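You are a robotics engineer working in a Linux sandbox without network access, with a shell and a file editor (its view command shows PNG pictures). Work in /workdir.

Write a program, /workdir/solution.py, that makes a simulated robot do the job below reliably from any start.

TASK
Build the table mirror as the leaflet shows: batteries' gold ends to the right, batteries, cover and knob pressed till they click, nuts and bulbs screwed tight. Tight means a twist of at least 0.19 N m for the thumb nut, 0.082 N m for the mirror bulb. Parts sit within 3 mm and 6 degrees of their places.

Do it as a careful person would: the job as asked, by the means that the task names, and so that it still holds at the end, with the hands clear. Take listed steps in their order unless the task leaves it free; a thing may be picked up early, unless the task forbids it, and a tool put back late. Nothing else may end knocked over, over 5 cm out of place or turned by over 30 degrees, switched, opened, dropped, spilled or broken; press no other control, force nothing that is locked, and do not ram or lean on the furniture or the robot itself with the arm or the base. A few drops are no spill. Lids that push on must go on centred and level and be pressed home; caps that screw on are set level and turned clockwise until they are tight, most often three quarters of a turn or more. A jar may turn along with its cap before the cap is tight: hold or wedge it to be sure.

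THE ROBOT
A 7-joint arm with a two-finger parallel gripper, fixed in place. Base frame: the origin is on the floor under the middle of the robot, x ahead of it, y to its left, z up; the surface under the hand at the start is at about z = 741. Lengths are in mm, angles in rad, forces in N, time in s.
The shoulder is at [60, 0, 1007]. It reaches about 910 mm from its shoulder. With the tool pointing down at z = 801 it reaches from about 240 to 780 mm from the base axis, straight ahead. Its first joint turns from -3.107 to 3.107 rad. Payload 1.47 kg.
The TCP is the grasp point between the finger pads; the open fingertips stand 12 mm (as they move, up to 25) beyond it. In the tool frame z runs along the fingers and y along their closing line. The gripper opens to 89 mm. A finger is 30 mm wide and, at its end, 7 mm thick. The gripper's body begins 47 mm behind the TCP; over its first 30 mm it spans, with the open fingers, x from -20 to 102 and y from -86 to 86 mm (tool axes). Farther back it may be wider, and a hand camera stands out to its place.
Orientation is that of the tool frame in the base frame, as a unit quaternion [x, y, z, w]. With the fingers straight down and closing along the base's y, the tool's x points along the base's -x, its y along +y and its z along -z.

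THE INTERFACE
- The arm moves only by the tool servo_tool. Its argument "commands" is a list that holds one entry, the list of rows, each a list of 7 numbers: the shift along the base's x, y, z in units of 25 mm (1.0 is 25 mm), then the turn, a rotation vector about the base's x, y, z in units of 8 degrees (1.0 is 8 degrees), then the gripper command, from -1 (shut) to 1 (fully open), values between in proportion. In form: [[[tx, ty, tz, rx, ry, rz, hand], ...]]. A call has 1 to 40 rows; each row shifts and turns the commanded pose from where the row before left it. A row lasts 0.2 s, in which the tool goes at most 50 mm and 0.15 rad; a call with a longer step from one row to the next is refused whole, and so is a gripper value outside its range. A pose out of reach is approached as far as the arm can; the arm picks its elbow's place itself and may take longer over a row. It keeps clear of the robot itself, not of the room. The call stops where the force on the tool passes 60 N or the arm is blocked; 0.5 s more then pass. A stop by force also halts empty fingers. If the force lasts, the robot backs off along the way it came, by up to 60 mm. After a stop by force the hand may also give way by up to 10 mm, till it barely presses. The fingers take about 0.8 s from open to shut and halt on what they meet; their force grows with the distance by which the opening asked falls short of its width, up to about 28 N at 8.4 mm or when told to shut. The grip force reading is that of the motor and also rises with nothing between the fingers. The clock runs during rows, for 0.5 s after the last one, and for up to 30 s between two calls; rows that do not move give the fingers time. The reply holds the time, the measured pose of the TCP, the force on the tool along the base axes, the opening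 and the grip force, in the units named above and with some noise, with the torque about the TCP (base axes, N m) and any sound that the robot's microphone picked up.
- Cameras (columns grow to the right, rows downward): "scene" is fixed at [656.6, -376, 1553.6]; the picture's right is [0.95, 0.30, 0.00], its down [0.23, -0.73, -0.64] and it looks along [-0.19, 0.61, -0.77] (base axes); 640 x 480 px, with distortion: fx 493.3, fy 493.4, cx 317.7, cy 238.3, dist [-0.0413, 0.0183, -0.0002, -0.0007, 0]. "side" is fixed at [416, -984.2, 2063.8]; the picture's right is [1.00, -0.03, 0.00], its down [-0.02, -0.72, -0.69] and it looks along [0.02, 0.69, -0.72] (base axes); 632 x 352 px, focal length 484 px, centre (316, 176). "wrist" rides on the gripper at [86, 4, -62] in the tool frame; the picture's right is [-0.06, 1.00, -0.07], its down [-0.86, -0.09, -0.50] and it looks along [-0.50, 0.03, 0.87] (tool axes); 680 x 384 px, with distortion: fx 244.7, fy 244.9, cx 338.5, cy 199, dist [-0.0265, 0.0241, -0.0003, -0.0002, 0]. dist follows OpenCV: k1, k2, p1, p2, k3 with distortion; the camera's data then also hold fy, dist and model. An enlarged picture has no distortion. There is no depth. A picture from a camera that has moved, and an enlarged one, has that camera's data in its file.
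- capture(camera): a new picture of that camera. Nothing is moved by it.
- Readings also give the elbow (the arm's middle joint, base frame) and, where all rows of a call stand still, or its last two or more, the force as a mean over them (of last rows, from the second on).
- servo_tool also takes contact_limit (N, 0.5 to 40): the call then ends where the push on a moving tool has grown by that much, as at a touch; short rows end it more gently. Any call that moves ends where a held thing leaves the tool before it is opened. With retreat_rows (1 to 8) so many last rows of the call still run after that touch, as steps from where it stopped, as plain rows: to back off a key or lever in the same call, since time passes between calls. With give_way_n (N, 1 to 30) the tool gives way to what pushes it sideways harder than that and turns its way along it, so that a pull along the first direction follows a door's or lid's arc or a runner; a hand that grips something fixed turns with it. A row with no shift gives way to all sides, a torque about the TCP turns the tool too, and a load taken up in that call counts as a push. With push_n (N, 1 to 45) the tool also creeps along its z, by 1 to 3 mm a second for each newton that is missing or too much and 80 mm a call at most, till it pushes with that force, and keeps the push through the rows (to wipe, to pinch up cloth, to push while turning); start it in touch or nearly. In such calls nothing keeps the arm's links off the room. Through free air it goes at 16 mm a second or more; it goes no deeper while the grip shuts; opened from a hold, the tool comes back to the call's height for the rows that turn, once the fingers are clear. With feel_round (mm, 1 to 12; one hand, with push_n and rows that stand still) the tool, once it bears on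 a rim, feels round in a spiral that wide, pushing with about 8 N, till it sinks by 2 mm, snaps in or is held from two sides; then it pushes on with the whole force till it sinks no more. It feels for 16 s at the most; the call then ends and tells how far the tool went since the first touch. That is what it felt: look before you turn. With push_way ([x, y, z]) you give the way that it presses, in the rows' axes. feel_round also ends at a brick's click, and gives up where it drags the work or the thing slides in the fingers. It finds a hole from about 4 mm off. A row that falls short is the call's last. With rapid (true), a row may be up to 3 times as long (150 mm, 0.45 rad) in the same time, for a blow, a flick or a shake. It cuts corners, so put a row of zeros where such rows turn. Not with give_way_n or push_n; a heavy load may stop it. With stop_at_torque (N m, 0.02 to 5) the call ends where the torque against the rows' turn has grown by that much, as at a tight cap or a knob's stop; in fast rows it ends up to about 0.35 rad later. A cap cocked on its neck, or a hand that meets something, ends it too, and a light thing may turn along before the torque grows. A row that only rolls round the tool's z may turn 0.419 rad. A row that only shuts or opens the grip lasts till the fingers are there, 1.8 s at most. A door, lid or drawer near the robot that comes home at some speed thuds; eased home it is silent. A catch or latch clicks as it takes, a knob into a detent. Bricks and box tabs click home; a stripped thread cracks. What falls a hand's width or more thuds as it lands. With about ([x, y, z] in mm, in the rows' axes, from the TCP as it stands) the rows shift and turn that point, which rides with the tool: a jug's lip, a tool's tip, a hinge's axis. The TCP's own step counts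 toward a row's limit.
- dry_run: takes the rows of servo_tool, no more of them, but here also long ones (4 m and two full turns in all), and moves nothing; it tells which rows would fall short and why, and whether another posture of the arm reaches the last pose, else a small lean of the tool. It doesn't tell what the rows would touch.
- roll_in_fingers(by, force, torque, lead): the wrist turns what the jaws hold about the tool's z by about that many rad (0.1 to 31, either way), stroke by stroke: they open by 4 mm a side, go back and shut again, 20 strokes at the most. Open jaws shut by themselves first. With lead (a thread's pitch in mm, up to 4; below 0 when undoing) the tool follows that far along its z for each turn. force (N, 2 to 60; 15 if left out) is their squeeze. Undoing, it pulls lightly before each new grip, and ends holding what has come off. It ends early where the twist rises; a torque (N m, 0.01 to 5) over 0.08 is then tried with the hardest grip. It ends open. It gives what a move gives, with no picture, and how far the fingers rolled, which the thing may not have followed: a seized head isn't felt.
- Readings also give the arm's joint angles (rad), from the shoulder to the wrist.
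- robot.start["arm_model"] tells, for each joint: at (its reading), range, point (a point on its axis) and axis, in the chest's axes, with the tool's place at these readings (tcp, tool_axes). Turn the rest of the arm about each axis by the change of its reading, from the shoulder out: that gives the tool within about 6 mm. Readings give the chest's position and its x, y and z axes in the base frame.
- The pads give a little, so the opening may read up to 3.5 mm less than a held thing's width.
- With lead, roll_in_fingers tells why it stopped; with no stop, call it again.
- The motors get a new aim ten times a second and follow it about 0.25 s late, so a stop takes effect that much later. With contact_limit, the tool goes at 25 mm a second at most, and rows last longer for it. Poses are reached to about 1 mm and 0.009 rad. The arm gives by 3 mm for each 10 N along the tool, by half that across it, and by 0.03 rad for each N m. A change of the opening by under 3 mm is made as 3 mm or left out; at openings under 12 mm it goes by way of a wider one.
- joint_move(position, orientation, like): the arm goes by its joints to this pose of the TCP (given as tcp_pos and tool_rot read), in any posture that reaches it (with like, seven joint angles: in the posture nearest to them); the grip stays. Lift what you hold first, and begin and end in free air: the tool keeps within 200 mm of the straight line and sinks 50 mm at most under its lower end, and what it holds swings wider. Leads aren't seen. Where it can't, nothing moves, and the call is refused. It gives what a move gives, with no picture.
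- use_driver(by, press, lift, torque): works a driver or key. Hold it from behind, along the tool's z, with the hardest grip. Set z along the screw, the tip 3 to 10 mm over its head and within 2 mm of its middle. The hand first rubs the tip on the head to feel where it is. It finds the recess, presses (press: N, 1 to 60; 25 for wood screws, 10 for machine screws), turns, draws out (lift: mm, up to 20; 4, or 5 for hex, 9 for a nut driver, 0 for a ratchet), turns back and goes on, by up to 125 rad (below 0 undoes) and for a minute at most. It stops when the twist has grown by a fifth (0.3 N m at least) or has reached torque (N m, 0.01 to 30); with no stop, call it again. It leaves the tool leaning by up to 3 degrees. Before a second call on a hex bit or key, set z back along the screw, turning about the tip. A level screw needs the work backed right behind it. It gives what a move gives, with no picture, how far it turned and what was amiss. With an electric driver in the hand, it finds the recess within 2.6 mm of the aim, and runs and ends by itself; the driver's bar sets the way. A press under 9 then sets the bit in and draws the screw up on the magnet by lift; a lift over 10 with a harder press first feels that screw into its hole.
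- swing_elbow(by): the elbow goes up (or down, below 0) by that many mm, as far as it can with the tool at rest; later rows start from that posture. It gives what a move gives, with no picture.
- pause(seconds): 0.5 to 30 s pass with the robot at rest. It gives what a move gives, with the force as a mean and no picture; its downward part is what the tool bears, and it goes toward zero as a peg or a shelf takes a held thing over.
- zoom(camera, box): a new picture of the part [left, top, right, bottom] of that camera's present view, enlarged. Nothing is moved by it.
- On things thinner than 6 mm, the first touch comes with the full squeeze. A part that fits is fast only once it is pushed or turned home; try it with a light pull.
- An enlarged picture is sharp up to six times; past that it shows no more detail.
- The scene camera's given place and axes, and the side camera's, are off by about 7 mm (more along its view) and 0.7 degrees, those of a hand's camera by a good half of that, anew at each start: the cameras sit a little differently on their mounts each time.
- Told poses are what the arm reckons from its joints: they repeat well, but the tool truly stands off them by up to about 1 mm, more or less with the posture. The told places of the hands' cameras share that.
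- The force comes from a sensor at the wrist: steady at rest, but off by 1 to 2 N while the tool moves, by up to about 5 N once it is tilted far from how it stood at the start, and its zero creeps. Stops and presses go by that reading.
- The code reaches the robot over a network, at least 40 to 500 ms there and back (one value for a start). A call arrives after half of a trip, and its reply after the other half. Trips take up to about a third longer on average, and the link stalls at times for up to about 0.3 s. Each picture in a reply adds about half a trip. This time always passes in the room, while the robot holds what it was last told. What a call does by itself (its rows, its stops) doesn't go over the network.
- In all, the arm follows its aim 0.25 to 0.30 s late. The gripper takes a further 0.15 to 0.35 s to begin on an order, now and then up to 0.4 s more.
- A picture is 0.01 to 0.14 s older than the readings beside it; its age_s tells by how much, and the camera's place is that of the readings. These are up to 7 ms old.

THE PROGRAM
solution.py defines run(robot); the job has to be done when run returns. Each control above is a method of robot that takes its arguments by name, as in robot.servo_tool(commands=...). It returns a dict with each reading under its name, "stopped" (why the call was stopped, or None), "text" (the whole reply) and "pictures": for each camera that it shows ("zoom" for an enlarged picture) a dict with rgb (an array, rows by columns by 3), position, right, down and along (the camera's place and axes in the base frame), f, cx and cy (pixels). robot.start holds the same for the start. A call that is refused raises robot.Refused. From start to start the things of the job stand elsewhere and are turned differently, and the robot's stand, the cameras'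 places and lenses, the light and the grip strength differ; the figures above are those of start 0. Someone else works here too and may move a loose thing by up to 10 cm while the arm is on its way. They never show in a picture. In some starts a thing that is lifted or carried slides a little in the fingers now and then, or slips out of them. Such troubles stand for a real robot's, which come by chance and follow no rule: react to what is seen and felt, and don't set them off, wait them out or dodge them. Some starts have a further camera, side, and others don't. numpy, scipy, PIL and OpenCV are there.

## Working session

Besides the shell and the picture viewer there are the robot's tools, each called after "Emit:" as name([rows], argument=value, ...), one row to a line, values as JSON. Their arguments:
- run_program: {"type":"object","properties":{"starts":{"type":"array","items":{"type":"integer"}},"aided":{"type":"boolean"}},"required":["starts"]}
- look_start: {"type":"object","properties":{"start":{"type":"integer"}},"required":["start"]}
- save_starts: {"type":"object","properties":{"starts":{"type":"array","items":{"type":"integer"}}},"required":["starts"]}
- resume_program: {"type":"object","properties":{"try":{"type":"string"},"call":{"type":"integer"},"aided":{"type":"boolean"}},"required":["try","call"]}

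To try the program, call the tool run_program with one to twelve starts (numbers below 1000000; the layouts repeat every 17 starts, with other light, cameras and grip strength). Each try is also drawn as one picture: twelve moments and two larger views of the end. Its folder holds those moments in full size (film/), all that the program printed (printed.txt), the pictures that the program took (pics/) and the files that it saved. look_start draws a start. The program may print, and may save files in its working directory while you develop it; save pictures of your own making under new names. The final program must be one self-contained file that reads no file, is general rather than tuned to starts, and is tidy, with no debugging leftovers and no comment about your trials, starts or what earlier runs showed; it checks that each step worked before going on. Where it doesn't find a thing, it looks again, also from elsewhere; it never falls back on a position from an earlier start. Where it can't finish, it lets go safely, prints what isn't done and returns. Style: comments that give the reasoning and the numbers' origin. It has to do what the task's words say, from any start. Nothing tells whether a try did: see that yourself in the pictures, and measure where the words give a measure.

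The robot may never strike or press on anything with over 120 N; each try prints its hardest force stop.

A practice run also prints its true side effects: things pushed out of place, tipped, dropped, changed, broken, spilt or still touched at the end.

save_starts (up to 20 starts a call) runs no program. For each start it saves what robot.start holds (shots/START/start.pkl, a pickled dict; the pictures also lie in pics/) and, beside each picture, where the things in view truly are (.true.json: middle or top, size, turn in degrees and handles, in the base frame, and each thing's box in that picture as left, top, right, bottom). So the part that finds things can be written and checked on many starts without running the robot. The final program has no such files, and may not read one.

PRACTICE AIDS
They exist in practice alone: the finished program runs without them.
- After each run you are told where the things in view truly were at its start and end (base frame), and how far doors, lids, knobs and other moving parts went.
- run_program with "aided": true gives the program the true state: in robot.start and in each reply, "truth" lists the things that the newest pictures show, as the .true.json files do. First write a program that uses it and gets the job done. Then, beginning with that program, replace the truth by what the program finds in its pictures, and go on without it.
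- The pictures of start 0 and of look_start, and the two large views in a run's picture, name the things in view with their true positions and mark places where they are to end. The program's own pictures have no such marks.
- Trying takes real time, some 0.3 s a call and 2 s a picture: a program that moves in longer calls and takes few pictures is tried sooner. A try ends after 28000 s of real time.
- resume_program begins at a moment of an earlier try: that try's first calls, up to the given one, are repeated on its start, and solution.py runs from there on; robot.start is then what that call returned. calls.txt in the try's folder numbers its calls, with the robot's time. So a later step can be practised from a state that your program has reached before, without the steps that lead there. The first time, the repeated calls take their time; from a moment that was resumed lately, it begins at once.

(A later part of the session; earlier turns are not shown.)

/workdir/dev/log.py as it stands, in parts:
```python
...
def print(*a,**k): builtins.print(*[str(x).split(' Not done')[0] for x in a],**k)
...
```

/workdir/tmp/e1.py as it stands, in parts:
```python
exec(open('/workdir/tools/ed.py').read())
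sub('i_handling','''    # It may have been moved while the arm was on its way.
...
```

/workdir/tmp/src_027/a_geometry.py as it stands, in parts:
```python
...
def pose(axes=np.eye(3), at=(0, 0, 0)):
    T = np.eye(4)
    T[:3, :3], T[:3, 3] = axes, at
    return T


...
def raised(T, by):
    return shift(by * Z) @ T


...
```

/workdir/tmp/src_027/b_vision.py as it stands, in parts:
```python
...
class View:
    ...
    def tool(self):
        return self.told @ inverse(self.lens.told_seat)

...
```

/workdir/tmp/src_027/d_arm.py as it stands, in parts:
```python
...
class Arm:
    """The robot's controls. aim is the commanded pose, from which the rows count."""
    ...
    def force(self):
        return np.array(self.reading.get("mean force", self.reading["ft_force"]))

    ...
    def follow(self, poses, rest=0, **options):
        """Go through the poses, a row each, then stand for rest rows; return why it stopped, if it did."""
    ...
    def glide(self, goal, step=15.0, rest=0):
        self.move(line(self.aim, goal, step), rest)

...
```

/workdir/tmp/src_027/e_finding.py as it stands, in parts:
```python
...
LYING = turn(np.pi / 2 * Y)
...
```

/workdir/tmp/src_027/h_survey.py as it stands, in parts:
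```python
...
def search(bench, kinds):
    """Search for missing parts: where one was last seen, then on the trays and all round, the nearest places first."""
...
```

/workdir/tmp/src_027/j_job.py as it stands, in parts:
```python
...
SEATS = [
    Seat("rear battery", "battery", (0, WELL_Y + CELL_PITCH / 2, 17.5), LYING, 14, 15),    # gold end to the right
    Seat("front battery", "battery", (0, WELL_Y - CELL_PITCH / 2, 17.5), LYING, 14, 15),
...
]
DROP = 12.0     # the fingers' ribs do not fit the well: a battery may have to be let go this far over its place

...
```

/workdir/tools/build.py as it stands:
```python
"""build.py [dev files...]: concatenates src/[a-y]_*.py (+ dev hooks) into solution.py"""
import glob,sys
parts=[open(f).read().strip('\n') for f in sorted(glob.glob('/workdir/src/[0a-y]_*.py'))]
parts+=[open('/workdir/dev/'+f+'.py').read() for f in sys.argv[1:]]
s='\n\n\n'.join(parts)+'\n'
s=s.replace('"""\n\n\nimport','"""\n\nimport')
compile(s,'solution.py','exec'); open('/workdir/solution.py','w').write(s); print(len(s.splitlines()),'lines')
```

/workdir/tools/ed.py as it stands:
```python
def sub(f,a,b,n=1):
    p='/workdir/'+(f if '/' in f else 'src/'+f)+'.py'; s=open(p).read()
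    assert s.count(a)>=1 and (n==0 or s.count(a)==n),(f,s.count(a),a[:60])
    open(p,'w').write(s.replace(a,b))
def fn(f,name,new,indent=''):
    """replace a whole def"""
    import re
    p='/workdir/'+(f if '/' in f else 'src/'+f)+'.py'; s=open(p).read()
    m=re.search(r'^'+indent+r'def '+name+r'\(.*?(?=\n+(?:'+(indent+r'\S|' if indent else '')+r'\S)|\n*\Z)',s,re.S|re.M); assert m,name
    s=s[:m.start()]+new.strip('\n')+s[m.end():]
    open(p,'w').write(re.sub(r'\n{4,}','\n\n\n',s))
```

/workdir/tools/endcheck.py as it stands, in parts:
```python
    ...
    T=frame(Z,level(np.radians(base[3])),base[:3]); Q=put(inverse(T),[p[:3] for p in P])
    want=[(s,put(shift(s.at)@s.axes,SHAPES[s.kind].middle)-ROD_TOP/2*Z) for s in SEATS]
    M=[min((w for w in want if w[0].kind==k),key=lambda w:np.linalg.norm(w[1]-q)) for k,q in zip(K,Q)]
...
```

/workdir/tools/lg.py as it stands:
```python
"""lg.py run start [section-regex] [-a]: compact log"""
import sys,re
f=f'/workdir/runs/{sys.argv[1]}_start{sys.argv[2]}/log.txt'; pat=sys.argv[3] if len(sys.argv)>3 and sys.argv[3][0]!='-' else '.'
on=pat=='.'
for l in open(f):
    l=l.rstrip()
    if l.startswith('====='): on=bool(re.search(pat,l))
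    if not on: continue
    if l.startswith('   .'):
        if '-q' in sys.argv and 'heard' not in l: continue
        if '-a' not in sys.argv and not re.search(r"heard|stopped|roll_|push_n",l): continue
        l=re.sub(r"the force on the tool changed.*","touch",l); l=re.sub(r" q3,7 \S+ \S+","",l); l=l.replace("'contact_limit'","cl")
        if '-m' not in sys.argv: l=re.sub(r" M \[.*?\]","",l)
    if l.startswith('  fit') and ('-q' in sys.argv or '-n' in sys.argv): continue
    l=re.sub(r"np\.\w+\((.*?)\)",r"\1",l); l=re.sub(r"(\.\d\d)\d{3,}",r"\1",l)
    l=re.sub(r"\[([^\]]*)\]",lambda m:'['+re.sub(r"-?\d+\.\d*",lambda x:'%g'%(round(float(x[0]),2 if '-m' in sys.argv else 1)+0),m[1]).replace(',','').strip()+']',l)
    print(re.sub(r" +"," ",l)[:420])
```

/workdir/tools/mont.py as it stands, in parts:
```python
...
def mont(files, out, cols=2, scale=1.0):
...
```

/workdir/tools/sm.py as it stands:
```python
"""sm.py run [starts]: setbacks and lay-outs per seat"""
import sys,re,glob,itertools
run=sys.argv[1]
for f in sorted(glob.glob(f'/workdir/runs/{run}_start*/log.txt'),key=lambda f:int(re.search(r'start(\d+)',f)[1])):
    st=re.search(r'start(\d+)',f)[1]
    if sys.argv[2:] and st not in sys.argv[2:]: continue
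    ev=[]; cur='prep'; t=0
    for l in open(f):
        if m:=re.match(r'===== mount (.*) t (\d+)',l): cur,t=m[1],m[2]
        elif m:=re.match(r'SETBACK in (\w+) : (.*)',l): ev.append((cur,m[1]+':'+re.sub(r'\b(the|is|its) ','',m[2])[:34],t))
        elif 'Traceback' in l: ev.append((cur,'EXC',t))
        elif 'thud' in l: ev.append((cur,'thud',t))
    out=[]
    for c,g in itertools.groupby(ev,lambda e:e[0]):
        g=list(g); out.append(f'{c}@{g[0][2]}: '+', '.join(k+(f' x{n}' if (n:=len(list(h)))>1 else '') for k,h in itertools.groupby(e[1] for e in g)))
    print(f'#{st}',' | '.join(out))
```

```bash
cd /workdir && python3 - <<'E'
import itertools
L=[l.split() for l in open('runs/027_start329/calls.txt')]
s=''
for l in L[:900]:
    if int(l[0])%50==0: s+=f'\n{l[0]}@{l[1]} '
    s+={'zoom':'z','servo_tool':'.','joint_move':'J','roll_in_fingers':'R','capture':'c'}[l[3]]
print(s)
E
cat tools/mont.py
```

```text
c.JzJzzzzJzzzzJzzzzJzzzzJzzzzJzzzz.J...JzJzJzJzJz
50@55.2 zJzzJzzJzzJzzJzzJzzJzzJzzJzzJzzJzzJzz..zz.zz.zzJzz
100@173.2 JzzJzzJzzJzzJzz.zz.zzJzzJzzJzzJzzJzz..zz.zz.zzJzzJ
150@245.4 zzJzzJzzJzzJzzJzzJzzJzzJzzJzzJzzJzzJzzJzzJzzJzzJzz
200@288.0 JzzJzzJzz.zz...zz.Jz.zJzJzzzzJzzzzJzzzzJzzzzJzzzzJ
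250@340.6 zzzz.J...JzJzJzJzJzJzJzJzJzzJzzJzzJzzJzzJzzJzzJzzJ
300@425.2 zzJzzJzzJzzJzzJzzJzzJzzJzzJzzJzzJzzJzzJzzJzzJzzJzz
350@499.0 JzzJzzJzzJzzJzzJzzJzzJzzJzzJzzJzzJzzJzzJzzJzzJzzJz
400@591.4 zJzzJzzJzzJzzJzzJzzJzzJzz..zz.zzJzzJzzJzzJzzJzzJzz
450@703.1 JzzJzzJzzJzz..zzJzzJzzJzzJzzJzzJzzJzzJzzJzzJzzJzzJ
500@790.6 zzJzzJzzJzzJzzJzzJzzJzzzzJ.zzJzz.Jz.....J......Jzz
550@874.8 Jzz.Jz.....J.zzzJ.zzz......J........Jzzz.J.zzJzz.J
600@939.5 z.....J......JzzJzz.Jz.......zzJzzJzzJzzJzzJzzJzzJ
650@1008.5 zzJzzJzzJzz.Jz.....JzzzJ.zzz.....J.......JzzzJzzJz
700@1066.4 z.J.z.....J.zzzJ.zzz.....JzzzJzzJzz.J.z.....J.zzz.
750@1130.8 .z.....J.zzz.J.zzJzz..zzJzzJzzJzzJzzJzzJzzJzzJzzJz
800@1198.0 zJzzJzzJzzJzzJzzJzzJzzJzzJzzJzzJzzJzzJzzJzzJzzJzzJ
850@1258.2 zzJzzJzzJzzJzzJzzJzzJzzJzzJzzJzzJzzJzzJzzJzzJzzJzz
900@1328.3 J
import sys, cv2, numpy as np
def mont(files, out, cols=2, scale=1.0):
    ims=[cv2.imread(f) if isinstance(f,str) else f for f in files]
    if scale!=1: ims=[cv2.resize(i,None,fx=scale,fy=scale,interpolation=cv2.INTER_AREA if scale<1 else cv2.INTER_CUBIC) for i in ims]
    h=max(i.shape[0] for i in ims); w=max(i.shape[1] for i in ims)
    rows=(len(ims)+cols-1)//cols
    o=np.zeros((rows*h,cols*w,3),np.uint8)
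    for k,i in enumerate(ims):
        r,c=divmod(k,cols); o[r*h:r*h+i.shape[0],c*w:c*w+i.shape[1]]=i
    cv2.imwrite(out,o)
if __name__=='__main__':
    mont(sys.argv[4:],sys.argv[1],int(sys.argv[2]),float(sys.argv[3]))
```

```bash
cd /workdir && python3 - <<'E'
import glob,re,numpy as np,collections
D=collections.defaultdict(list)
for f in sorted(glob.glob('runs/02[2-4]*/log.txt')):
    seat=None
    for l in open(f):
        if m:=re.match(r' > check_seat (.*) (\w+) t ',l): seat=m[2]
        elif l.startswith('====='): seat=None
        elif seat and l.startswith(' < offset'): D[seat].append([float(x) for x in re.search(r'\[(.*?)\]',l)[1].split()])
for k,v in D.items():
    v=np.array(v); print(k,len(v),'beside p50,max',np.percentile(v[:,0],[50,100]).round(1),'over min,p50,max',np.percentile(v[:,1],[0,50,100]).round(1),'angle',np.percentile(v[:,2],[50,100]).round(1))
E
cat > tmp/batpics.py <<'E'
# the last close picture of the well before the cover is fetched, and each run's last wrist views
import glob,re,cv2,numpy as np,sys,json
sys.path.insert(0,'/workdir/tools'); from mont import mont
run=sys.argv[1]; A=[];B=[]
for d in sorted(glob.glob(f'/workdir/runs/{run}_start*')):
    st=d.split('start')[1]
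    L=[l.split() for l in open(d+'/calls.txt')]
    s=''.join({'zoom':'z','servo_tool':'.','joint_move':'J','roll_in_fingers':'R','capture':'c'}[l[3]] for l in L)
    m=list(re.finditer(r'J\.{6,}Jzzz',s))
    k=int(L[m[1].end()-1][0])
    pics=sorted(glob.glob(d+'/pics/*_zoom.png'),key=lambda f:int(re.search(r'(\d+)_zoom',f)[1]))
    nz=s[:m[1].end()].count('z')
    im=cv2.imread(pics[nz-2]); cv2.putText(im,st,(5,40),0,1.3,(0,255,255),3); A.append(im)
    im=cv2.imread(pics[-3]); cv2.putText(im,st,(5,40),0,1.3,(0,255,255),3); B.append(im)
mont(A,'/workdir/tmp/a.png',4,0.55); mont(B,'/workdir/tmp/b.png',4,0.55)
E
python3 tmp/batpics.py 027
```

```text
battery 44 beside p50,max [0.5 1. ] over min,p50,max [0.5 1.4 2.3] angle [2.6 3.8]
cover 22 beside p50,max [0.2 0.6] over min,p50,max [-0.3  0.2  0.6] angle [0.5 2.7]
pillar 48 beside p50,max [0.6 4.4] over min,p50,max [-2.3 -0.9  1.1] angle [0.4 2.6]
pane 21 beside p50,max [0.9 1.4] over min,p50,max [-0.5 -0.1  0.8] angle [0.9 1.3]
bar 21 beside p50,max [0.5 0.8] over min,p50,max [-0.3  0.2  1. ] angle [0.4 0.9]
nut 42 beside p50,max [0.3 0.8] over min,p50,max [-0.1  0.3  0.9] angle [0.2 0.5]
bulb 62 beside p50,max [0.5 1. ] over min,p50,max [-0.6  0.3  2.5] angle [0.3 1.2]
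cup 21 beside p50,max [0.7 1.4] over min,p50,max [-0.9 -0.2  0.2] angle [0.5 1.3]
knob 21 beside p50,max [0.2 0.5] over min,p50,max [-0.4  0.1  0.4] angle [0.5 1.1]
```

View /workdir/tmp/a.png

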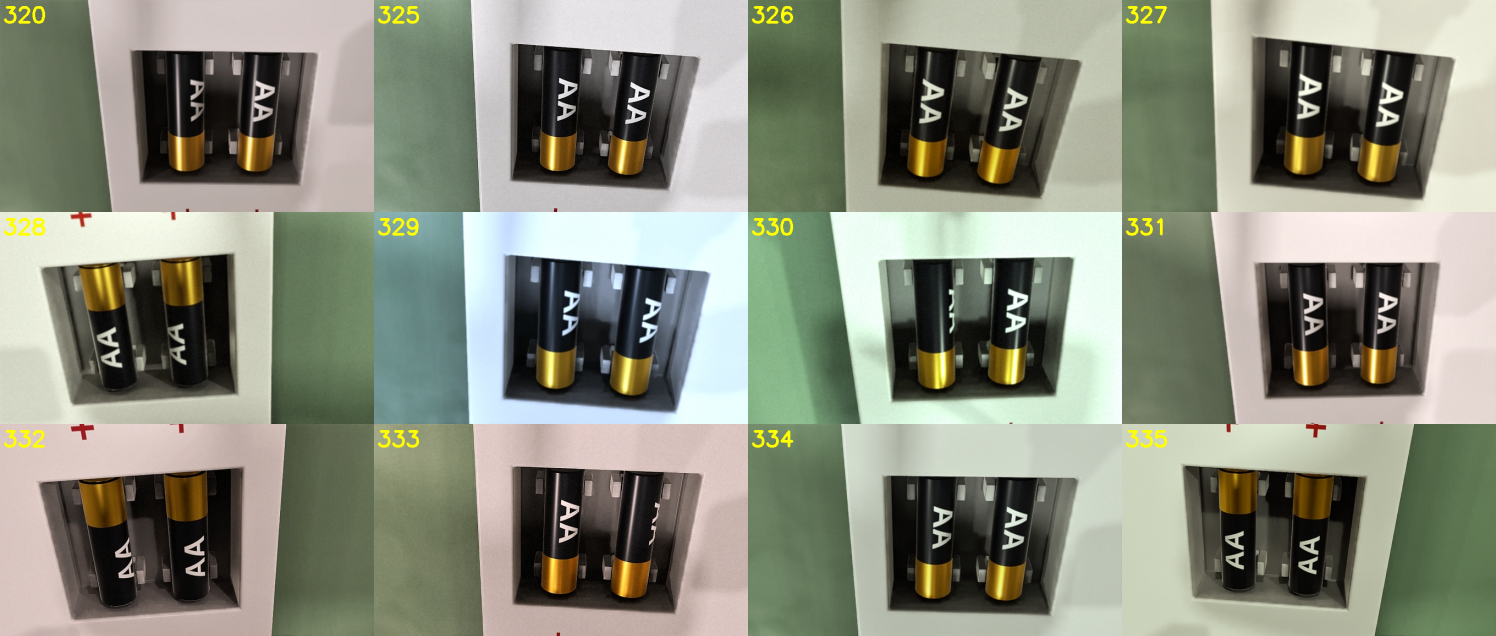

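View /workdir/tmp/b.png

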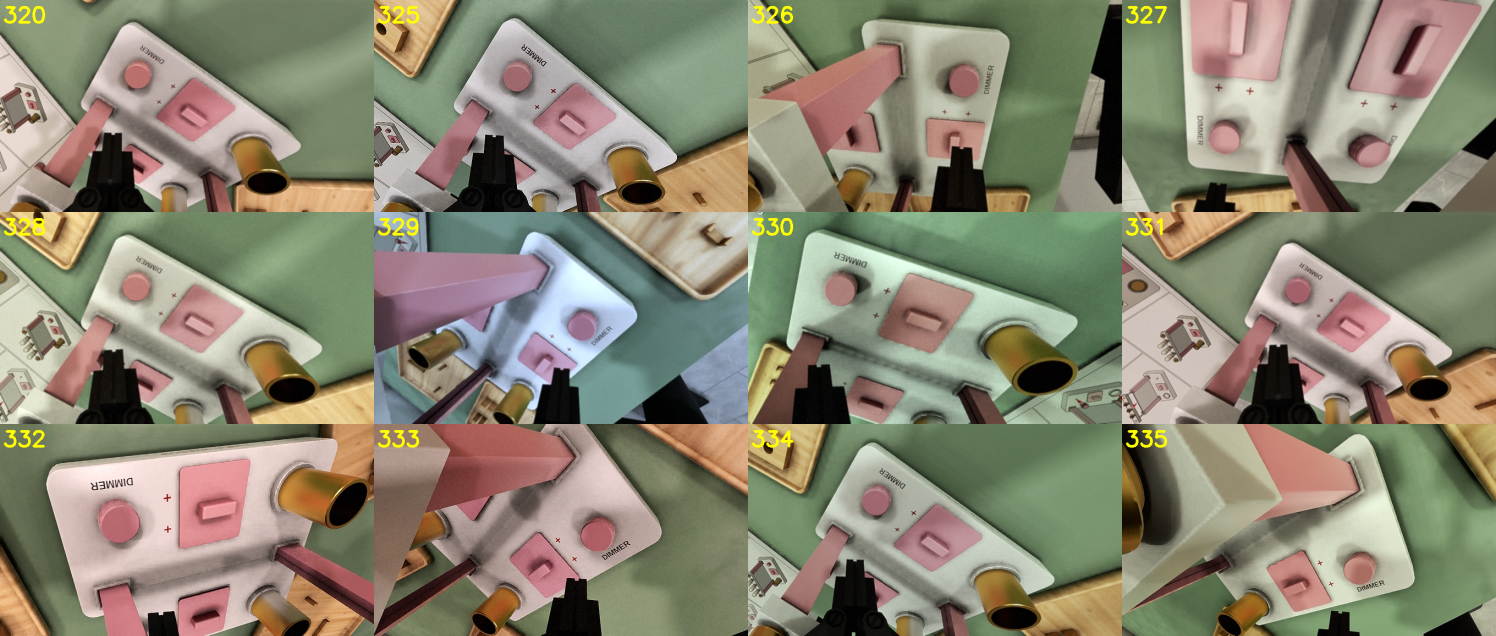

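```bash
cd /workdir && grep -h "snap" runs/0{13,14,16}*/log.txt | sed -E 's/.*F (\[[^]]*\]).*/\1/' | awk '{print int($NF+0)}' | sort -n | tr '\n' ' '; echo; grep -n "=====" runs/026_start320/log.txt | head -5; python3 tools/lg.py 026 320 "rear battery" -a -n | sed -n '/press/,/check_seat/p' | cut -c1-150
```

```text
-1 0 0 0 0 0 0 0 0 0 0 0 0 0 2 2 3 3 3 3 3 3 4 4 4 4 5 5 5 5 6 6 6 6 6 6 6 7 7 7 7 7 7 7 8 9 9 9 9 10 11 11 11 12 12 14 14 15 16 19 20 21 25 26 27 27 28 29 29 33 33 34 34 34 37 37 38 38 38 38 39 40 42 42 44 45 
2:===== prepare t 0.0
210:===== mount rear battery t 127.2
324:===== mount front battery t 255.0
424:===== mount cover t 365.2
460:===== mount cover t 391.9
 > press rear battery battery t 234.5
 . 236.2 servo 1 [441.9 442.3 810.7] err [-0.2 -0.3 0.2] F [-0.2 0.5 -0.1] w 0.0 20.5
 . 237.5 servo 1 [442.5 443 835.5] err [0.4 0.4 0] F [-0.6 0 -0.3] w 0.0 20.4
 . 238.7 joint [442.3 442.8 835] err [0.2 0.2 -0.5] F [-0.7 0.1 -0.6] w 0.0 20.2
 . 240.0 servo 2 [441.6 443.3 822.8] err [-0.3 0.4 0.5] F [-0.5 0.2 -0.3] w 0.0 20.9
 . 241.8 servo 4 [441.8 443.2 802.1] err [-0.1 0.3 -0.2] F [-0.3 0.1 0] w 0.0 20.6
 . 244.3 servo 24 {cl: 3} [441.7 443.5 797.6] err [0 0 0] F [-0.3 -0.2 0.5] w 0.0 20.4 stopped in row 8: touch
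 . 245.8 servo 3 [441.7 443.3 797.5] err [-0.2 0.4 1.9] F [-1.1 0.4 2.7] w 0.0 22.1
 . 247.4 servo 3 [442.1 444.1 796.8] err [0.2 1.2 3.2] F [-1.3 -0.4 5.3] w 0.0 20.8
 . 248.9 servo 3 [442.3 444.5 795.8] err [0.4 1.6 4.2] F [-2 -0.5 6.7] w 0.0 20.3
 . 250.4 servo 3 [442.4 444.5 795.8] err [0.5 1.6 6.2] F [-3.1 -0.9 9.4] w 0.0 20.2
 . 252.0 servo 3 [442.3 444.1 791.7] err [0.4 1.2 4.1] F [-2.3 0 7.2] w 0.0 20.2 heard: snap
 . 253.8 servo 4 [442.5 444.2 817] err [0.2 0.1 0.3] F [-0.5 -0.3 0.1] w 0.0 20.2
 > check_seat rear battery battery t 253.8
```

```bash
cd /workdir && grep " 252.0 s" runs/026_start320/calls.txt && cat > dev/deeper.py <<'E'
def run(robot):
    arm=Arm(robot); arm.opening=0; z0=arm.aim[2,3]
    def top():
        arm.glide(pose(arm.aim[:3,:3],np.r_[arm.aim[:2,3],z0+12]),step=3,rest=3)
        out=[]
        for _ in range(30):
            arm.follow([raised(arm.aim,-0.7)],rest=2)
            if arm.force[2]>1.5: out.append((round(arm.tool[2,3],1),float(arm.force[2])))
            if arm.force[2]>7: break
        print('light touch (z, N):',[(float(a),b) for a,b in out])
    top()
    for _ in range(20):
        arm.follow([raised(arm.aim,-2)],rest=2)
        if arm.force[2]>43: break
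    print('pressed',arm.tool[2,3],arm.force[2],'snap' in arm.heard)
    top()
    arm.glide(raised(arm.aim,40))
E
python3 tools/build.py deeper
```

```text
144 252.0 s servo_tool
2087 lines
```

Emit:
resume_program(try="026_start320", call=144)

```text
start 320: the program ran to its end; ended at 333 s after 51 calls; force stops 0; side effects: none; picture: runs/028_start320/film.png
truly, at the start (base frame, mm): table mirror base middle [445.0, 454.0, 836.0], turned -19.0 degrees; grooved pillar middle [123.0, 646.0, 810.0], turned -46.0 degrees; grooved pillar middle [189.0, 534.0, 810.0], turned -63.0 degrees; mirror pane middle [231.0, 643.0, 807.0], turned 118.0 degrees; light bar middle [117.0, 578.0, 769.0], turned 122.0 degrees; brush cup middle [657.0, 83.0, 774.0], turned 22.0 degrees; battery middle [549.0, 202.0, 758.0], turned 141.0 degrees; battery middle [521.0, 169.0, 754.0], turned 72.0 degrees; battery cover middle [589.0, 118.0, 754.0], turned 57.0 degrees; thumb nut middle [565.0, 233.0, 754.0], turned -92.0 degrees; thumb nut middle [604.0, 207.0, 754.0], turned 101.0 degrees; mirror bulb middle [613.0, 281.0, 780.0], turned 160.0 degrees; mirror bulb middle [670.0, 235.0, 780.0], turned -177.0 degrees; mirror bulb middle [759.0, 162.0, 777.0], turned -84.0 degrees; dimmer knob middle [688.0, 139.0, 755.0], turned -40.0 degrees; mirror frame tray middle [161.0, 606.0, 755.0], turned -62.0 degrees
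truly, at the end (base frame, mm): table mirror base middle [445.0, 454.0, 836.0], turned -19.0 degrees; grooved pillar middle [123.0, 646.0, 810.0], turned -46.0 degrees; grooved pillar middle [189.0, 534.0, 810.0], turned -63.0 degrees; mirror pane middle [231.0, 643.0, 807.0], turned 118.0 degrees; light bar middle [117.0, 578.0, 769.0], turned 122.0 degrees; brush cup middle [657.0, 83.0, 774.0], turned 22.0 degrees; battery middle [442.0, 443.0, 761.0], turned -19.0 degrees; battery middle [521.0, 169.0, 754.0], turned 72.0 degrees; battery cover middle [589.0, 118.0, 754.0], turned 57.0 degrees; thumb nut middle [565.0, 233.0, 754.0], turned -92.0 degrees; thumb nut middle [604.0, 207.0, 754.0], turned 101.0 degrees; mirror bulb middle [613.0, 281.0, 780.0], turned 160.0 degrees; mirror bulb middle [670.0, 235.0, 780.0], turned -177.0 degrees; mirror bulb middle [759.0, 162.0, 777.0], turned -84.0 degrees; dimmer knob middle [688.0, 139.0, 755.0], turned -40.0 degrees; table mirror leaflet middle [738.0, 540.0, 875.0], turned -44.0 degrees
light touch (z, N): [(791.6, 2.23), (791.6, 4.02), (791.5, 5.08), (791.5, 5.05), (791.5, 6.71), (791.4, 8.26)]
pressed 791.3 45.42 False
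light touch (z, N): [(791.8, 1.58), (791.7, 2.82), (791.7, 4.47), (791.7, 6.16), (791.7, 6.07), (791.6, 7.93)]
```

```bash
cd /workdir && cat > tmp/e3.py <<'E'
exec(open('/workdir/tools/ed.py').read())
sub('j_job','17.5), LYING, 14, 15)','19), LYING, 14, 13.5)',2)
sub('j_job','DROP = 12.0 ','DROP = 10.5 ')
E
python3 tmp/e3.py; grep -n "17\.5" src/*.py tools/mock.py | cut -c1-160; sed -i 's#ROD_TOP/2\*Z#95.7*Z#' tools/endcheck.py; python3 tools/endcheck.py tmp/end027.txt; python3 tools/build.py log goon
```

```text
src/c_shapes.py:171:        for x, inner, outer, back, front in ((16, 0, 7, 40, 0), (8, 7, 13.5, 42, 8), (13, 2, 17.5, 56, 40),
320 size 0.967 worst 1.8 mm (cup) worst height 1.5 worst turn 1 | base moved 1 mm 0 deg
325 size 0.987 worst 1.7 mm (pane) worst height 0.8 worst turn 1 | base moved 0 mm 0 deg
326 size 1.033 worst 1.6 mm (pane) worst height 1.2 worst turn 0 | base moved 6 mm 6 deg
327 size 1.068 worst 1.8 mm (right pillar) worst height 1.1 worst turn 1 | base moved 3 mm 1 deg
328 size 1.014 worst 1.1 mm (right nut) worst height 0.8 worst turn 1 | base moved 4 mm 0 deg
329 size 1.052 worst 1.7 mm (cup) worst height 1.4 worst turn 2 | base moved 6 mm 1 deg
330 size 1.021 worst 2.4 mm (right bulb) worst height 1.5 worst turn 1 | base moved 0 mm 0 deg
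331 size 0.974 worst 1.9 mm (cup) worst height 1.3 worst turn 1 | base moved 6 mm 1 deg
332 size 1.030 worst 1.5 mm (left bulb) worst height 1.0 worst turn 1 | base moved 14 mm 3 deg
333 size 0.972 worst 1.1 mm (knob) worst height 0.7 worst turn 1 | base moved 1 mm 0 deg
334 size 1.009 worst 1.4 mm (right bulb) worst height 1.0 worst turn 1 | base moved 1 mm 0 deg
335 size 0.969 worst 1.1 mm (left pillar) worst height 0.5 worst turn 1 | base moved 0 mm 0 deg
2149 lines
```

Emit:
run_program(starts=[329])

```text
start 329: the program ran to its end; ended at 2645 s after 2101 calls; force stops 0; side effects: none; picture: runs/029_start329/film.png
truly, at the start (base frame, mm): table mirror base middle [417.0, 290.0, 838.0], turned -43.0 degrees; grooved pillar middle [116.0, 506.0, 810.0], turned -35.0 degrees; grooved pillar middle [168.0, 412.0, 810.0], turned -55.0 degrees; mirror pane middle [195.0, 522.0, 807.0], turned 137.0 degrees; light bar middle [90.0, 401.0, 765.0], turned -50.0 degrees; brush cup middle [666.0, -34.0, 771.0], turned -60.0 degrees; battery middle [534.0, 141.0, 749.0], turned 47.0 degrees; battery middle [539.0, 72.0, 749.0], turned 68.0 degrees; battery cover middle [604.0, 32.0, 749.0], turned 149.0 degrees; thumb nut middle [581.0, 123.0, 749.0], turned 148.0 degrees; thumb nut middle [659.0, 128.0, 749.0], turned -68.0 degrees; mirror bulb middle [608.0, 220.0, 774.0], turned 137.0 degrees; mirror bulb middle [711.0, 84.0, 756.0], turned 48.0 degrees; mirror bulb middle [794.0, 139.0, 750.0], turned -140.0 degrees; dimmer knob middle [723.0, 11.0, 751.0], turned 87.0 degrees; mirror frame tray middle [135.0, 459.0, 751.0], turned -43.0 degrees
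truly, at the end (base frame, mm): table mirror base middle [416.0, 291.0, 838.0], turned -43.0 degrees; grooved pillar middle [524.0, 255.0, 838.0], turned 137.0 degrees; grooved pillar middle [372.0, 395.0, 838.0], turned -41.0 degrees; mirror pane middle [448.0, 325.0, 840.0], turned 137.0 degrees; light bar middle [129.0, 428.0, 764.0], turned -57.0 degrees; brush cup middle [668.0, -34.0, 771.0], turned -60.0 degrees; battery middle [408.0, 281.0, 756.0], turned -43.0 degrees; battery middle [540.0, 72.0, 749.0], turned 68.0 degrees; battery cover middle [398.0, 270.0, 777.0], turned -43.0 degrees; thumb nut middle [582.0, 123.0, 749.0], turned 148.0 degrees; thumb nut middle [660.0, 128.0, 749.0], turned -68.0 degrees; mirror bulb middle [609.0, 220.0, 774.0], turned 137.0 degrees; mirror bulb middle [712.0, 84.0, 756.0], turned 48.0 degrees; mirror bulb middle [794.0, 139.0, 750.0], turned -140.0 degrees; dimmer knob middle [725.0, 11.0, 751.0], turned 87.0 degrees; mirror frame tray middle [139.0, 458.0, 751.0], turned -43.0 degrees
gave up front battery
Stopped, since no bar is to be found.
```

```bash
cd /workdir && python3 tools/sm.py 029; python3 tools/lg.py 029 329 prepare -q | cut -c1-150 | grep -v "^ > find" | head -70; grep -E "fit [0-9]+ base" runs/029_start329/log.txt | head -16 | cut -c1-170
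```

```text
#329 rear battery@102: take:fingers met something beside batte | front battery@276: take:fingers met something beside batte x5 | light bar@743: inspect:bar no longer where it was x9, mount:no bar to be found, inspect:bar no longer where it was x6, mount:no bar to be found, inspect:bar no longer where it was x8, mount:no bar to be found, inspect:bar no longer where it was x7, mount:no bar to be found
===== prepare t 0.0
 < find [array([420 285 843])] cpu 0.3
 < find [array([650 83 744]), array([135 465 744])] cpu 0.7
 < find [array([741 421 871])] cpu 0.3
 > scan t 50.9
 < find [] cpu 2.0
 < find [] cpu 7.5
 < find [] cpu 4.2
 < find [array([666 -36 769])] cpu 1.3
 < find [array([793 139 752]), array([608 219 777]), array([711 84 758])] cpu 2.6
 < find [array([604 33 749])] cpu 1.1
 < find [array([723 10 751])] cpu 0.3
 < find [array([538 72 749]), array([533 141 751])] cpu 1.4
 < find [array([659 127 751]), array([581 123 751])] cpu 0.2
 > scan t 67.0
 < find [array([195 522 806])] cpu 2.8
 < find [array([168 412 811]), array([116 505 811])] cpu 8.2
 < find [array([ 90 400 767])] cpu 6.3
 < find [] cpu 1.1
 < find [] cpu 3.0
 < find [] cpu 1.3
 < find [] cpu 0.2
 < find [] cpu 1.2
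 < find [] cpu 0.0
 > track_base t 102.6
 < track_base (True, array([415.9 290 736.8]), -43.17) cpu 0.1
 > draw_base_nearer t 102.6
  fit 0 base v0+1 r 20.0 share 0.71 at [420.22 284.97 842.83] moved [ 7.68 -5.43  5.58] turn [ 0.    0.   -0.65] s 1.0577
  fit 1 base v0+1 r 20.0 share 0.41 at [420.31 285.13 843.04] moved [ 7.78 -5.27  5.79] turn [0.   0.   0.79] s 1.0599
  fit 2 base v0+1 r 20.0 share 0.22 at [496.02 223.39 837.4 ] moved [ 3.49 -3.    0.15] turn [0.   0.   0.53] s 1.0016
  fit 3 base v0+1 r 20.0 share 0.34 at [677.76 464.29 834.67] moved [ 9.23  5.89 -2.58] turn [ 0.    0.   -0.08] s 0.9733
  fit 4 base v0+1 r 20.0 share 0.31 at [372.13 330.38 843.12] moved [-0.4  -0.02  5.87] turn [0.   0.   5.98] s 1.0607
  fit 5 base v0+1 r 20.0 share 0.33 at [679.43 464.25 835.97] moved [10.9   5.85 -1.28] turn [ 0.    0.   -1.49] s 0.9867
  fit 6 base v0+1 r 20.0 share 0.30 at [653.76 107.04 835.53] moved [ 1.23  0.64 -1.72] turn [0.   0.   1.56] s 0.9822
  fit 7 base v0+1 r 20.0 share 0.28 at [859.33 310.1  837.66] moved [-1.2  -4.3   0.41] turn [ 0.    0.   -2.15] s 1.0043
  fit 8 base v1+1 r 20 share 0.81 at [415.55 297.39 842.63] moved [-4.66 12.42 -0.19] turn [0.   0.   0.13] s 1.0557
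  fit 9 base v1+6 r 12 share 0.83 at [416.24 290.38 842.73] moved [ 0.68 -7.    0.1 ] turn [ 0.    0.   -0.06] s 1.0559
  fit 10 base v1+24 r 3 share 0.84 at [416.23 290.31 842.76] moved [-0.01 -0.07  0.02] turn [0.   0.   0.11] s 1.0561
  fit 138 base v53+2 r 6 share 0.85 at [415.95 290.   838.43] moved [-0.28 -0.32 -0.  ] turn [ 0.    0.   -0.06] 
  fit 147 base v60+2 r 6 share 0.93 at [417.18 290.55 838.43] moved [ 1.24  0.56 -0.  ] turn [ 0.    0.   -0.02] 
  fit 189 base v97+2 r 6 share 0.88 at [416.67 290.13 838.43] moved [-0.51 -0.43  0.  ] turn [0. 0. 0.] 
  fit 198 base v100+2 r 6 share 0.91 at [416.69 290.2  838.43] moved [0.02 0.07 0.  ] turn [0. 0. 0.] 
  fit 199 base v102+2 r 6 share 0.93 at [416.8  290.02 838.43] moved [ 0.11 -0.18 -0.  ] turn [ 0.    0.   -0.06] 
```

```bash
cd /workdir && python3 tools/lg.py 029 329 "rear battery" -a | cut -c1-170 | head -48; python3 tools/lg.py 029 329 "light bar" | cut -c1-170 | head -8
```

```text
===== mount rear battery t 102.6
 > inspect battery t 102.6
 . 131.9 joint [446.4 132.5 882.2] err [198.3 -222.2 -168.9] F [-0.4 0.3 0] w 0.0 22.4
 . 133.9 servo 2 [446.9 131.6 857.6] err [0.4 -0.3 0.4] F [-0.2 0.4 -0.1] w 0.0 22.4
 . 135.4 servo 1 [446.4 131.6 882.2] err [-0.1 -0.3 0] F [-0.6 0.1 -0.6] w 0.0 22.6
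 . 137.6 joint [566 63 882.3] err [119.5 -68.9 0.1] F [-0.4 0.6 -0.3] w 0.0 22.8
 . 139.5 servo 2 [566.3 62.9 857.4] err [-0.4 0.4 0.2] F [-0.1 0.2 0.1] w 0.0 22.6
 fit 139 battery v55+2 r 6 share 0.86 at [534 140.3 749.2] moved [1.3 -0.6 -2] turn [-0.8 0.8 0.5]
 fit 140 battery v55+2 r 6 share 0.45 at [534.6 141.1 750.9] moved [2 0.2 -0.4] turn [1.6 -1.4 0.2]
 fit 141 nut v56+2 r 3 share 0.95 at [580.7 123 750.4] moved [0.1 -0.4 -0.8] turn [0 0 3.5]
 fit 142 battery v56+2 r 3 share 0.73 at [537.9 71 748.5] moved [-0.2 -1.1 -1] turn [2.4 -1 -1.1]
 fit 143 cover v56+2 r 3 share 0.84 at [603.2 34.4 752.2] moved [-0.5 1.9 3.5] turn [0 0 -0.2]
 fit 144 rack v56+2 r 3 share 0.00 at [137.2 460.8 746.7] moved [0 0 0] turn [0 0 0]
 > offset rear battery battery t 139.5
 < offset [189.1 -7.6 90.6] cpu 0.0
 > plan_move battery t 139.5
 < plan_move None cpu 0.1
 > lay_out battery t 139.5
 > plan_move battery t 139.5
 < plan_move ('cost 0.95 g0.55 w51 open 63 part 57 tilt 1 0', array([-5 6 0])) cpu 0.9
 > take battery t 139.5
 . 144.2 servo 1 [567.1 62.9 857.3] err [0.4 0.4 0.1] F [-0.2 0.4 -0.2] w 63.2 0.0
 . 146.5 joint [552.6 121.9 810.4] err [-14.1 59.4 -46.8] F [-0.4 0 -0.1] w 63.2 0.0
 fit 145 battery v59+1 r 2.5 share 0.92 at [534.6 140 749.5] moved [0.6 -0.3 0.2] turn [0.4 -0.4 0]
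 fit 146 battery v55+3 r 1.5 share 0.89 at [534.2 140.4 750] moved [0.2 0.1 0.8] turn [0 0 0.1]
 . 148.4 servo 4 [537.3 135.5 802.7] err [-0.5 0 0.3] F [-0.2 0.2 0.2] w 63.2 0.2
 . 151.0 servo 9 {cl: 4} [538.8 137.2 774.8] err [0 0 0] F [-0.2 0.1 0.8] w 63.2 0.1 stopped in row 9: touch
SETBACK in take : the fingers met something beside the battery
 > recover t 151.0
 . 152.6 servo 4 [538.6 136.1 774.5] err [0.4 0.1 -0.3] F [-0.3 0.3 0] w 63.2 0.2
 . 154.3 servo 5 [539 136.6 814.8] err [0.8 0.6 0] F [-0.4 0.1 -0.4] w 63.2 0.1
 > track_base t 154.3
 fit 147 base v60+2 r 6 share 0.93 at [417.2 290.6 838.4] moved [1.2 0.6 0] turn [0 0 0]
 < track_base (True, array([417.2 290.6 736.8]), -43.19) cpu 0.1
===== mount rear battery t 154.3
 > scan t 154.3
 . 157.9 joint [469.8 -70.8 1064.8] err [-68.4 -206.8 250] F [-0.2 0.1 0.2] w 63.2 0.1
 . 161.0 joint [432.4 186.7 1064.8] err [-37.8 256.7 0.1] F [-0.1 0.6 -0.2] w 63.2 0.0
 . 163.6 joint [429.1 187.2 1051.9] err [-2.8 -0.4 -12.8] F [-0.3 0.3 0.6] w 63.2 0.1
 . 165.7 joint [431.6 187.9 1019.9] err [2.8 0.8 -31.2] F [-0.3 0.5 0.6] w 63.2 0.0
 . 168.6 joint [469.5 -70.7 1020.1] err [38.3 -258.2 0.3] F [-0.2 0.8 0.6] w 63.2 0.0
 . 170.6 joint [466.4 -69.9 1051.5] err [-3.1 0.2 31.7] F [-0.1 0.6 0.8] w 63.2 0.1
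 > find battery t 170.6
 fit 148 battery v62+12 r 5.0 share 0.76 at [538.5 72.6 749.3] moved [0.6 1.5 4.4] turn [1.3 -0.5 -0.8]
 fit 149 battery v62+12 r 5.0 share 0.75 at [533.4 142.1 750.1] moved [-0.5 1.1 0] turn [-2.5 2.5 3.2]
 fit 150 battery v62+12 r 5.0 share 0.55 at [522.6 130.7 750.2] moved [0.7 1.6 0] turn [-0.1 0 1.9]
 fit 151 battery v62+12 r 5.0 share 0.52 at [532.6 57.9 749.3] moved [-1.2 0.9 -0.8] turn [0.8 -0.2 -3.1]
 fit 152 battery v62+12 r 5.0 share 0.49 at [533.9 142.8 751.8] moved [2.1 1.8 1.7] turn [0.1 0 2.5]
===== mount light bar t 743.2
 > inspect bar t 743.2
 fit 458 bar v308+2 r 6 share 0.90 at [89.9 400 766.6] moved [-0.2 -0.9 -0.8] turn [0 0 -0.1]
 fit 459 bar v308+2 r 6 share 0.90 at [89.9 400 766.6] moved [-0.2 -0.9 -0.8] turn [0 0 -0.1]
 fit 460 bulb v309+2 r 3 share 0.00 at [607.8 219.3 777] moved [0 0 0] turn [0 0 0]
 fit 461 battery v309+2 r 3 share 0.00 at [540 71.9 749.5] moved [0 0 0] turn [0 0 0]
 fit 462 nut v309+2 r 3 share 0.00 at [582.7 123.2 750.1] moved [0 0 0] turn [0 0 0]
 fit 463 rack v309+2 r 3 share 0.68 at [138.1 461.9 746.7] moved [0.9 1.2 0] turn [0 0 0]Traceback (most recent call last):
  File "/workdir/tools/lg.py", line 17, in <module>
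    print(re.sub(r" +"," ",l)[:420])
    ~~~~~^^^^^^^^^^^^^^^^^^^^^^^^^^^
BrokenPipeError: [Errno 32] Broken pipe
```

```bash
cd /workdir && sed -n 97,142p src/c_shapes.py; grep -E "fit [0-9]+ (rack|tray)" runs/029_start329/log.txt | sed -n '/+12/p' | head -8 | cut -c1-170; cat > tmp/rk.py <<'E'
import glob,re
for f in sorted(glob.glob('/workdir/runs/0[12]*/log.txt')):
    s=[(m[1],m[2]) for l in open(f) if (m:=re.search(r'fit \d+ rack v\d+\+12 r 4 share (\S+) at \[\s*(\S+)',l))]
    if s: print(f.split('/')[3],' '.join(a for a,b in s))
E
python3 tmp/rk.py | tail -50 | column -c 170
```

```text
def bar_shape():
    shape = Shape()
    shape.block((-118, 118), (-16, 16), (0, BAR_TOP), WHITE)
    for side in (-1, 1):
        shape.hole(4.5, BAR_TOP, (side * ROD_X, 0))
    for k in (-1, 0, 1):
        shape.lathe([(11.3, BAR_TOP), (11.3, SOCKET_TOP - 0.6), (10.7, SOCKET_TOP)], ANY, (k * SOCKET_PITCH, 0))
        shape.hole(6.7, SOCKET_TOP, (k * SOCKET_PITCH, 0))
    return shape


def tray_shape():
    shape = Shape()
    shape.block((-135, 135), (-115, 115), (0, RIM_TOP), WARM, corner=14, solid=False)
    shape.block((-135, 135), (-115, 115), (0, TRAY_FLOOR))
    for side in (-1, 1):
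        shape.block(sorted((side * 130, side * 135)), (-115, 115), (0, RIM_TOP))
        shape.block((-135, 135), sorted((side * 110, side * 115)), (0, RIM_TOP))
    return shape


def rack_shape():
    """The tray that has the bulb rack and the battery cradles."""
    shape = tray_shape()
    shape.block((-100, 100), (58, 92), (TRAY_FLOOR, RACK_TOP), ANY)
    for x in (-75, 0, 75):
        shape.hole(7, RACK_TOP, (x, 75))
    for x, y in itertools.product((-92, -58), (-30, -75)):
        shape.block((x - 3, x + 3), (y - 7.5, y + 7.5), (TRAY_FLOOR, 9))
        for side in (-9, 9):
            shape.block((x - 3, x + 3), (y + side - 1.5, y + side + 1.5), (TRAY_FLOOR, 17.3))
            shape.patch((x - 2.8, x + 2.8), (y + side - 1.3, y + side + 1.3), 17.3, ANY)
    return shape


def leaflet_shape(height=297):
    """An A3 board that leans back; its origin is the middle of its lower edge."""
    shape, board = Shape(), turn(1.10 * X)
    shape.patch((-210, 210), (0, height), 0, WHITE)
    shape.lines = [(*put(board, line[:4]), *line[4:]) for line in shape.lines[:3]]     # the top is out of view
    shape.solids = Solids.box((-210, 210), (0, 297), (-6, 0)).placed(board)
    return shape


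SHAPES = {
    "leaflet": leaflet_shape(),
  fit 35 tray v29+12 r 9 share 0.53 at [650.75  81.88 744.01] moved [ 1.21 -0.96  0.  ] turn [ 0.    0.   -0.02] 
  fit 82 rack v29+12 r 4 share 0.40 at [650.37  82.36 746.39] moved [-0.38  0.48  0.  ] turn [ 0.    0.   -0.03] 
  fit 83 rack v29+12 r 4 share 0.47 at [650.43  81.35 746.39] moved [-0.32 -0.53  0.  ] turn [0.   0.   0.04] 
  fit 84 tray v41+12 r 9 share 0.81 at [136.8  460.39 744.37] moved [ 2.19 -4.56  0.  ] turn [ 0.    0.   -0.09] 
  fit 136 rack v41+12 r 4 share 0.68 at [137.18 460.76 746.74] moved [0.38 0.37 0.  ] turn [ 0.    0.   -0.01] 
  fit 137 rack v41+12 r 4 share 0.60 at [137.21 460.77 746.74] moved [0.41 0.38 0.  ] turn [0.   0.   0.01] bash: column: command not found
```

```bash
cd /workdir && python3 tools/lg.py 029 329 "battery" -a 2>/dev/null | grep -E "=====|plan_move \(|stopped|SETBACK|r 1.5|r 2.5" | cut -c1-190 | head -70
```

```text
===== mount rear battery t 102.6
 < plan_move ('cost 0.95 g0.55 w51 open 63 part 57 tilt 1 0', array([-5 6 0])) cpu 0.9
 fit 145 battery v59+1 r 2.5 share 0.92 at [534.6 140 749.5] moved [0.6 -0.3 0.2] turn [0.4 -0.4 0]
 fit 146 battery v55+3 r 1.5 share 0.89 at [534.2 140.4 750] moved [0.2 0.1 0.8] turn [0 0 0.1]
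 . 151.0 servo 9 {cl: 4} [538.8 137.2 774.8] err [0 0 0] F [-0.2 0.1 0.8] w 63.2 0.1 stopped in row 9: touch
SETBACK in take : the fingers met something beside the battery
===== mount rear battery t 154.3
 < plan_move ('cost 1.59 g1.30 w51 open 63 part 57 tilt 10 0', array([2 6 0])) cpu 2.9
 fit 178 battery v90+1 r 2.5 share 0.97 at [534.5 140.6 748.9] moved [0.5 0.1 -0.2] turn [4.3 -4 2]
 fit 179 battery v86+3 r 1.5 share 0.92 at [534 140.5 749.2] moved [0.1 0 0] turn [0.3 -0.2 0.1]
 . 224.7 servo 22 {cl: 3} [389.2 124.2 768.7] err [0 0 0] F [-0.4 0.5 0.1] w 51.2 28.0 stopped in row 19: touch
 < plan_move ('cost 1.15 g0.50 w15 open 27 part 19 tilt 2 0', array([2.5 0 0])) cpu 0.1
 fit 186 battery v95+1 r 2.5 share 0.90 at [390.6 131.9 742.5] moved [1 -0.2 -0.1] turn [0 0.3 -0.6]
 fit 187 battery v91+3 r 1.5 share 0.93 at [389.9 132 742.7] moved [0.3 -0.1 0] turn [0 0.3 -0.2]
 . 267.9 servo 24 {cl: 3} [409.1 281.7 794] err [0 0 0] F [-0.1 0.1 1.2] w 0.0 22.8 stopped in row 9: touch
===== mount front battery t 276.0
 < plan_move ('cost 0.72 g0.25 w15 open 27 part 19 tilt 3 0', array([-4 0 0])) cpu 0.1
 fit 207 battery v109+1 r 2.5 share 0.92 at [538.7 71.2 749.6] moved [0.4 -0.6 0.4] turn [-0.3 0.1 0.9]
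 fit 208 battery v105+3 r 1.5 share 0.91 at [538.4 71.8 750.1] moved [0.1 0.1 0.8] turn [-0.4 0.2 0.4]
 . 293.4 servo 9 {cl: 4} [538.8 70.9 779.6] err [0 0 0] F [-0.8 0.5 1.4] w 26.8 0.0 stopped in row 9: touch
SETBACK in take : the fingers met something beside the battery
===== mount front battery t 296.7
 < plan_move ('cost 2.05 g0.50 w15 open 27 part 19 tilt 10 0', array([-2.5 0 0])) cpu 0.1
 fit 248 battery v140+1 r 2.5 share 0.93 at [538.7 71.3 749.9] moved [0.2 -0.3 0.3] turn [0.9 -0.4 0]
 fit 249 battery v136+3 r 1.5 share 0.93 at [538.7 71.8 750.3] moved [0.2 0.1 0.8] turn [0.3 -0.1 0.1]
 . 342.3 servo 9 {cl: 4} [543.3 69.2 781.7] err [0 0 0] F [-0.7 0.9 1.7] w 26.8 0.1 stopped in row 9: touch
SETBACK in take : the fingers met something beside the battery
===== mount front battery t 345.6
 < plan_move ('cost 2.32 g0.50 w15 open 27 part 19 tilt 10 0', array([-2.5 0 0])) cpu 0.1
 fit 288 battery v171+1 r 2.5 share 0.93 at [538.5 71.2 750] moved [-0.2 -0.4 0.2] turn [1.1 -0.5 0.5]
 fit 289 battery v167+3 r 1.5 share 0.94 at [538.6 71.7 750.2] moved [0 0 0.4] turn [0.3 -0.1 0.1]
 . 390.6 servo 9 {cl: 4} [533.4 73.1 781.9] err [0 0 0] F [-0.3 0.2 1.8] w 26.8 0.0 stopped in row 9: touch
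SETBACK in take : the fingers met something beside the battery
===== mount front battery t 393.9
 < plan_move ('cost 3.55 g0.50 w15 open 27 part 19 tilt 10 0', array([-2.5 0 0])) cpu 0.1
 fit 327 battery v202+1 r 2.5 share 0.93 at [539.1 71.5 750] moved [0.1 0 0.3] turn [0.9 -0.3 -0.1]
 fit 328 battery v198+3 r 1.5 share 0.94 at [539.2 71.7 750.3] moved [0.2 0.2 0.7] turn [0.3 -0.1 0.1]
 . 441.4 servo 9 {cl: 4} [544.3 68.9 781.8] err [0 0 0] F [-0.9 0.4 1.6] w 26.8 0.1 stopped in row 9: touch
SETBACK in take : the fingers met something beside the battery
===== mount front battery t 444.7
 < plan_move ('cost 3.83 g0.50 w15 open 27 part 19 tilt 10 0', array([-2.5 0 0])) cpu 0.1
 fit 366 battery v233+1 r 2.5 share 0.93 at [539.1 70.9 749.7] moved [0 -0.7 0.3] turn [0.9 -0.4 0.4]
 fit 367 battery v229+3 r 1.5 share 0.94 at [539.2 71.6 750.1] moved [0.1 0.1 0.7] turn [0.3 -0.1 0.1]
 . 491.8 servo 9 {cl: 4} [533.3 72.6 781.7] err [0 0 0] F [-0.2 0.2 1.5] w 26.8 0.1 stopped in row 8: touch
SETBACK in take : the fingers met something beside the battery
```

```bash
cd /workdir && python3 tools/vf.py 029 329 3 0.75 f83.0.2.3.4.7.10 f136.2.4.10; python3 tmp/rk.py | tail -62 | paste - - - 
```

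```text
019_start118 0.61 0.95 0.70 0.64	019_start53 0.66 0.61 0.46 0.90	019_start55 0.67 0.60 0.41 0.91
019_start57 0.66 0.99 0.72 0.63	019_start58 0.61 0.98 0.73 0.60	019_start59 0.69 0.62 0.56 0.96
019_start60 0.71 0.61 0.65 0.97	019_start62 0.63 0.96 0.63 0.65	019_start63 0.73 0.60 0.59 0.94
019_start64 0.61 0.95 0.74 0.61	019_start66 0.61 0.98 0.75 0.65	022_start64 0.60 0.95 0.75 0.62
022_start68 0.71 0.66 0.61 0.93	022_start69 0.61 0.93 0.67 0.58	022_start70 0.68 0.56 0.53 0.86
022_start71 0.74 0.62 0.64 0.97	022_start72 0.70 0.60 0.61 0.97	022_start73 0.56 0.93 0.72 0.62
022_start75 0.60 0.97 0.73 0.60	022_start78 0.58 0.94 0.69 0.62	022_start79 0.62 0.97 0.61 0.61
022_start82 0.66 0.62 0.56 0.92	024_start135 0.62 0.96 0.70 0.63	024_start74 0.60 0.96 0.67 0.59
024_start76 0.73 0.63 0.58 0.95	024_start77 0.59 0.91 0.68 0.62	024_start80 0.65 0.97 0.77 0.64
024_start81 0.36 0.87 0.70 0.57	024_start83 0.57 0.97 0.70 0.63	024_start89 0.71 0.60 0.63 0.98
024_start90 0.56 0.92 0.70 0.61	024_start92 0.61 0.97 0.73 0.59	024_start99 0.66 0.60 0.56 0.75
026_start320 0.62 0.59 0.56 0.90	029_start329 0.40 0.47 0.68 0.60	
```

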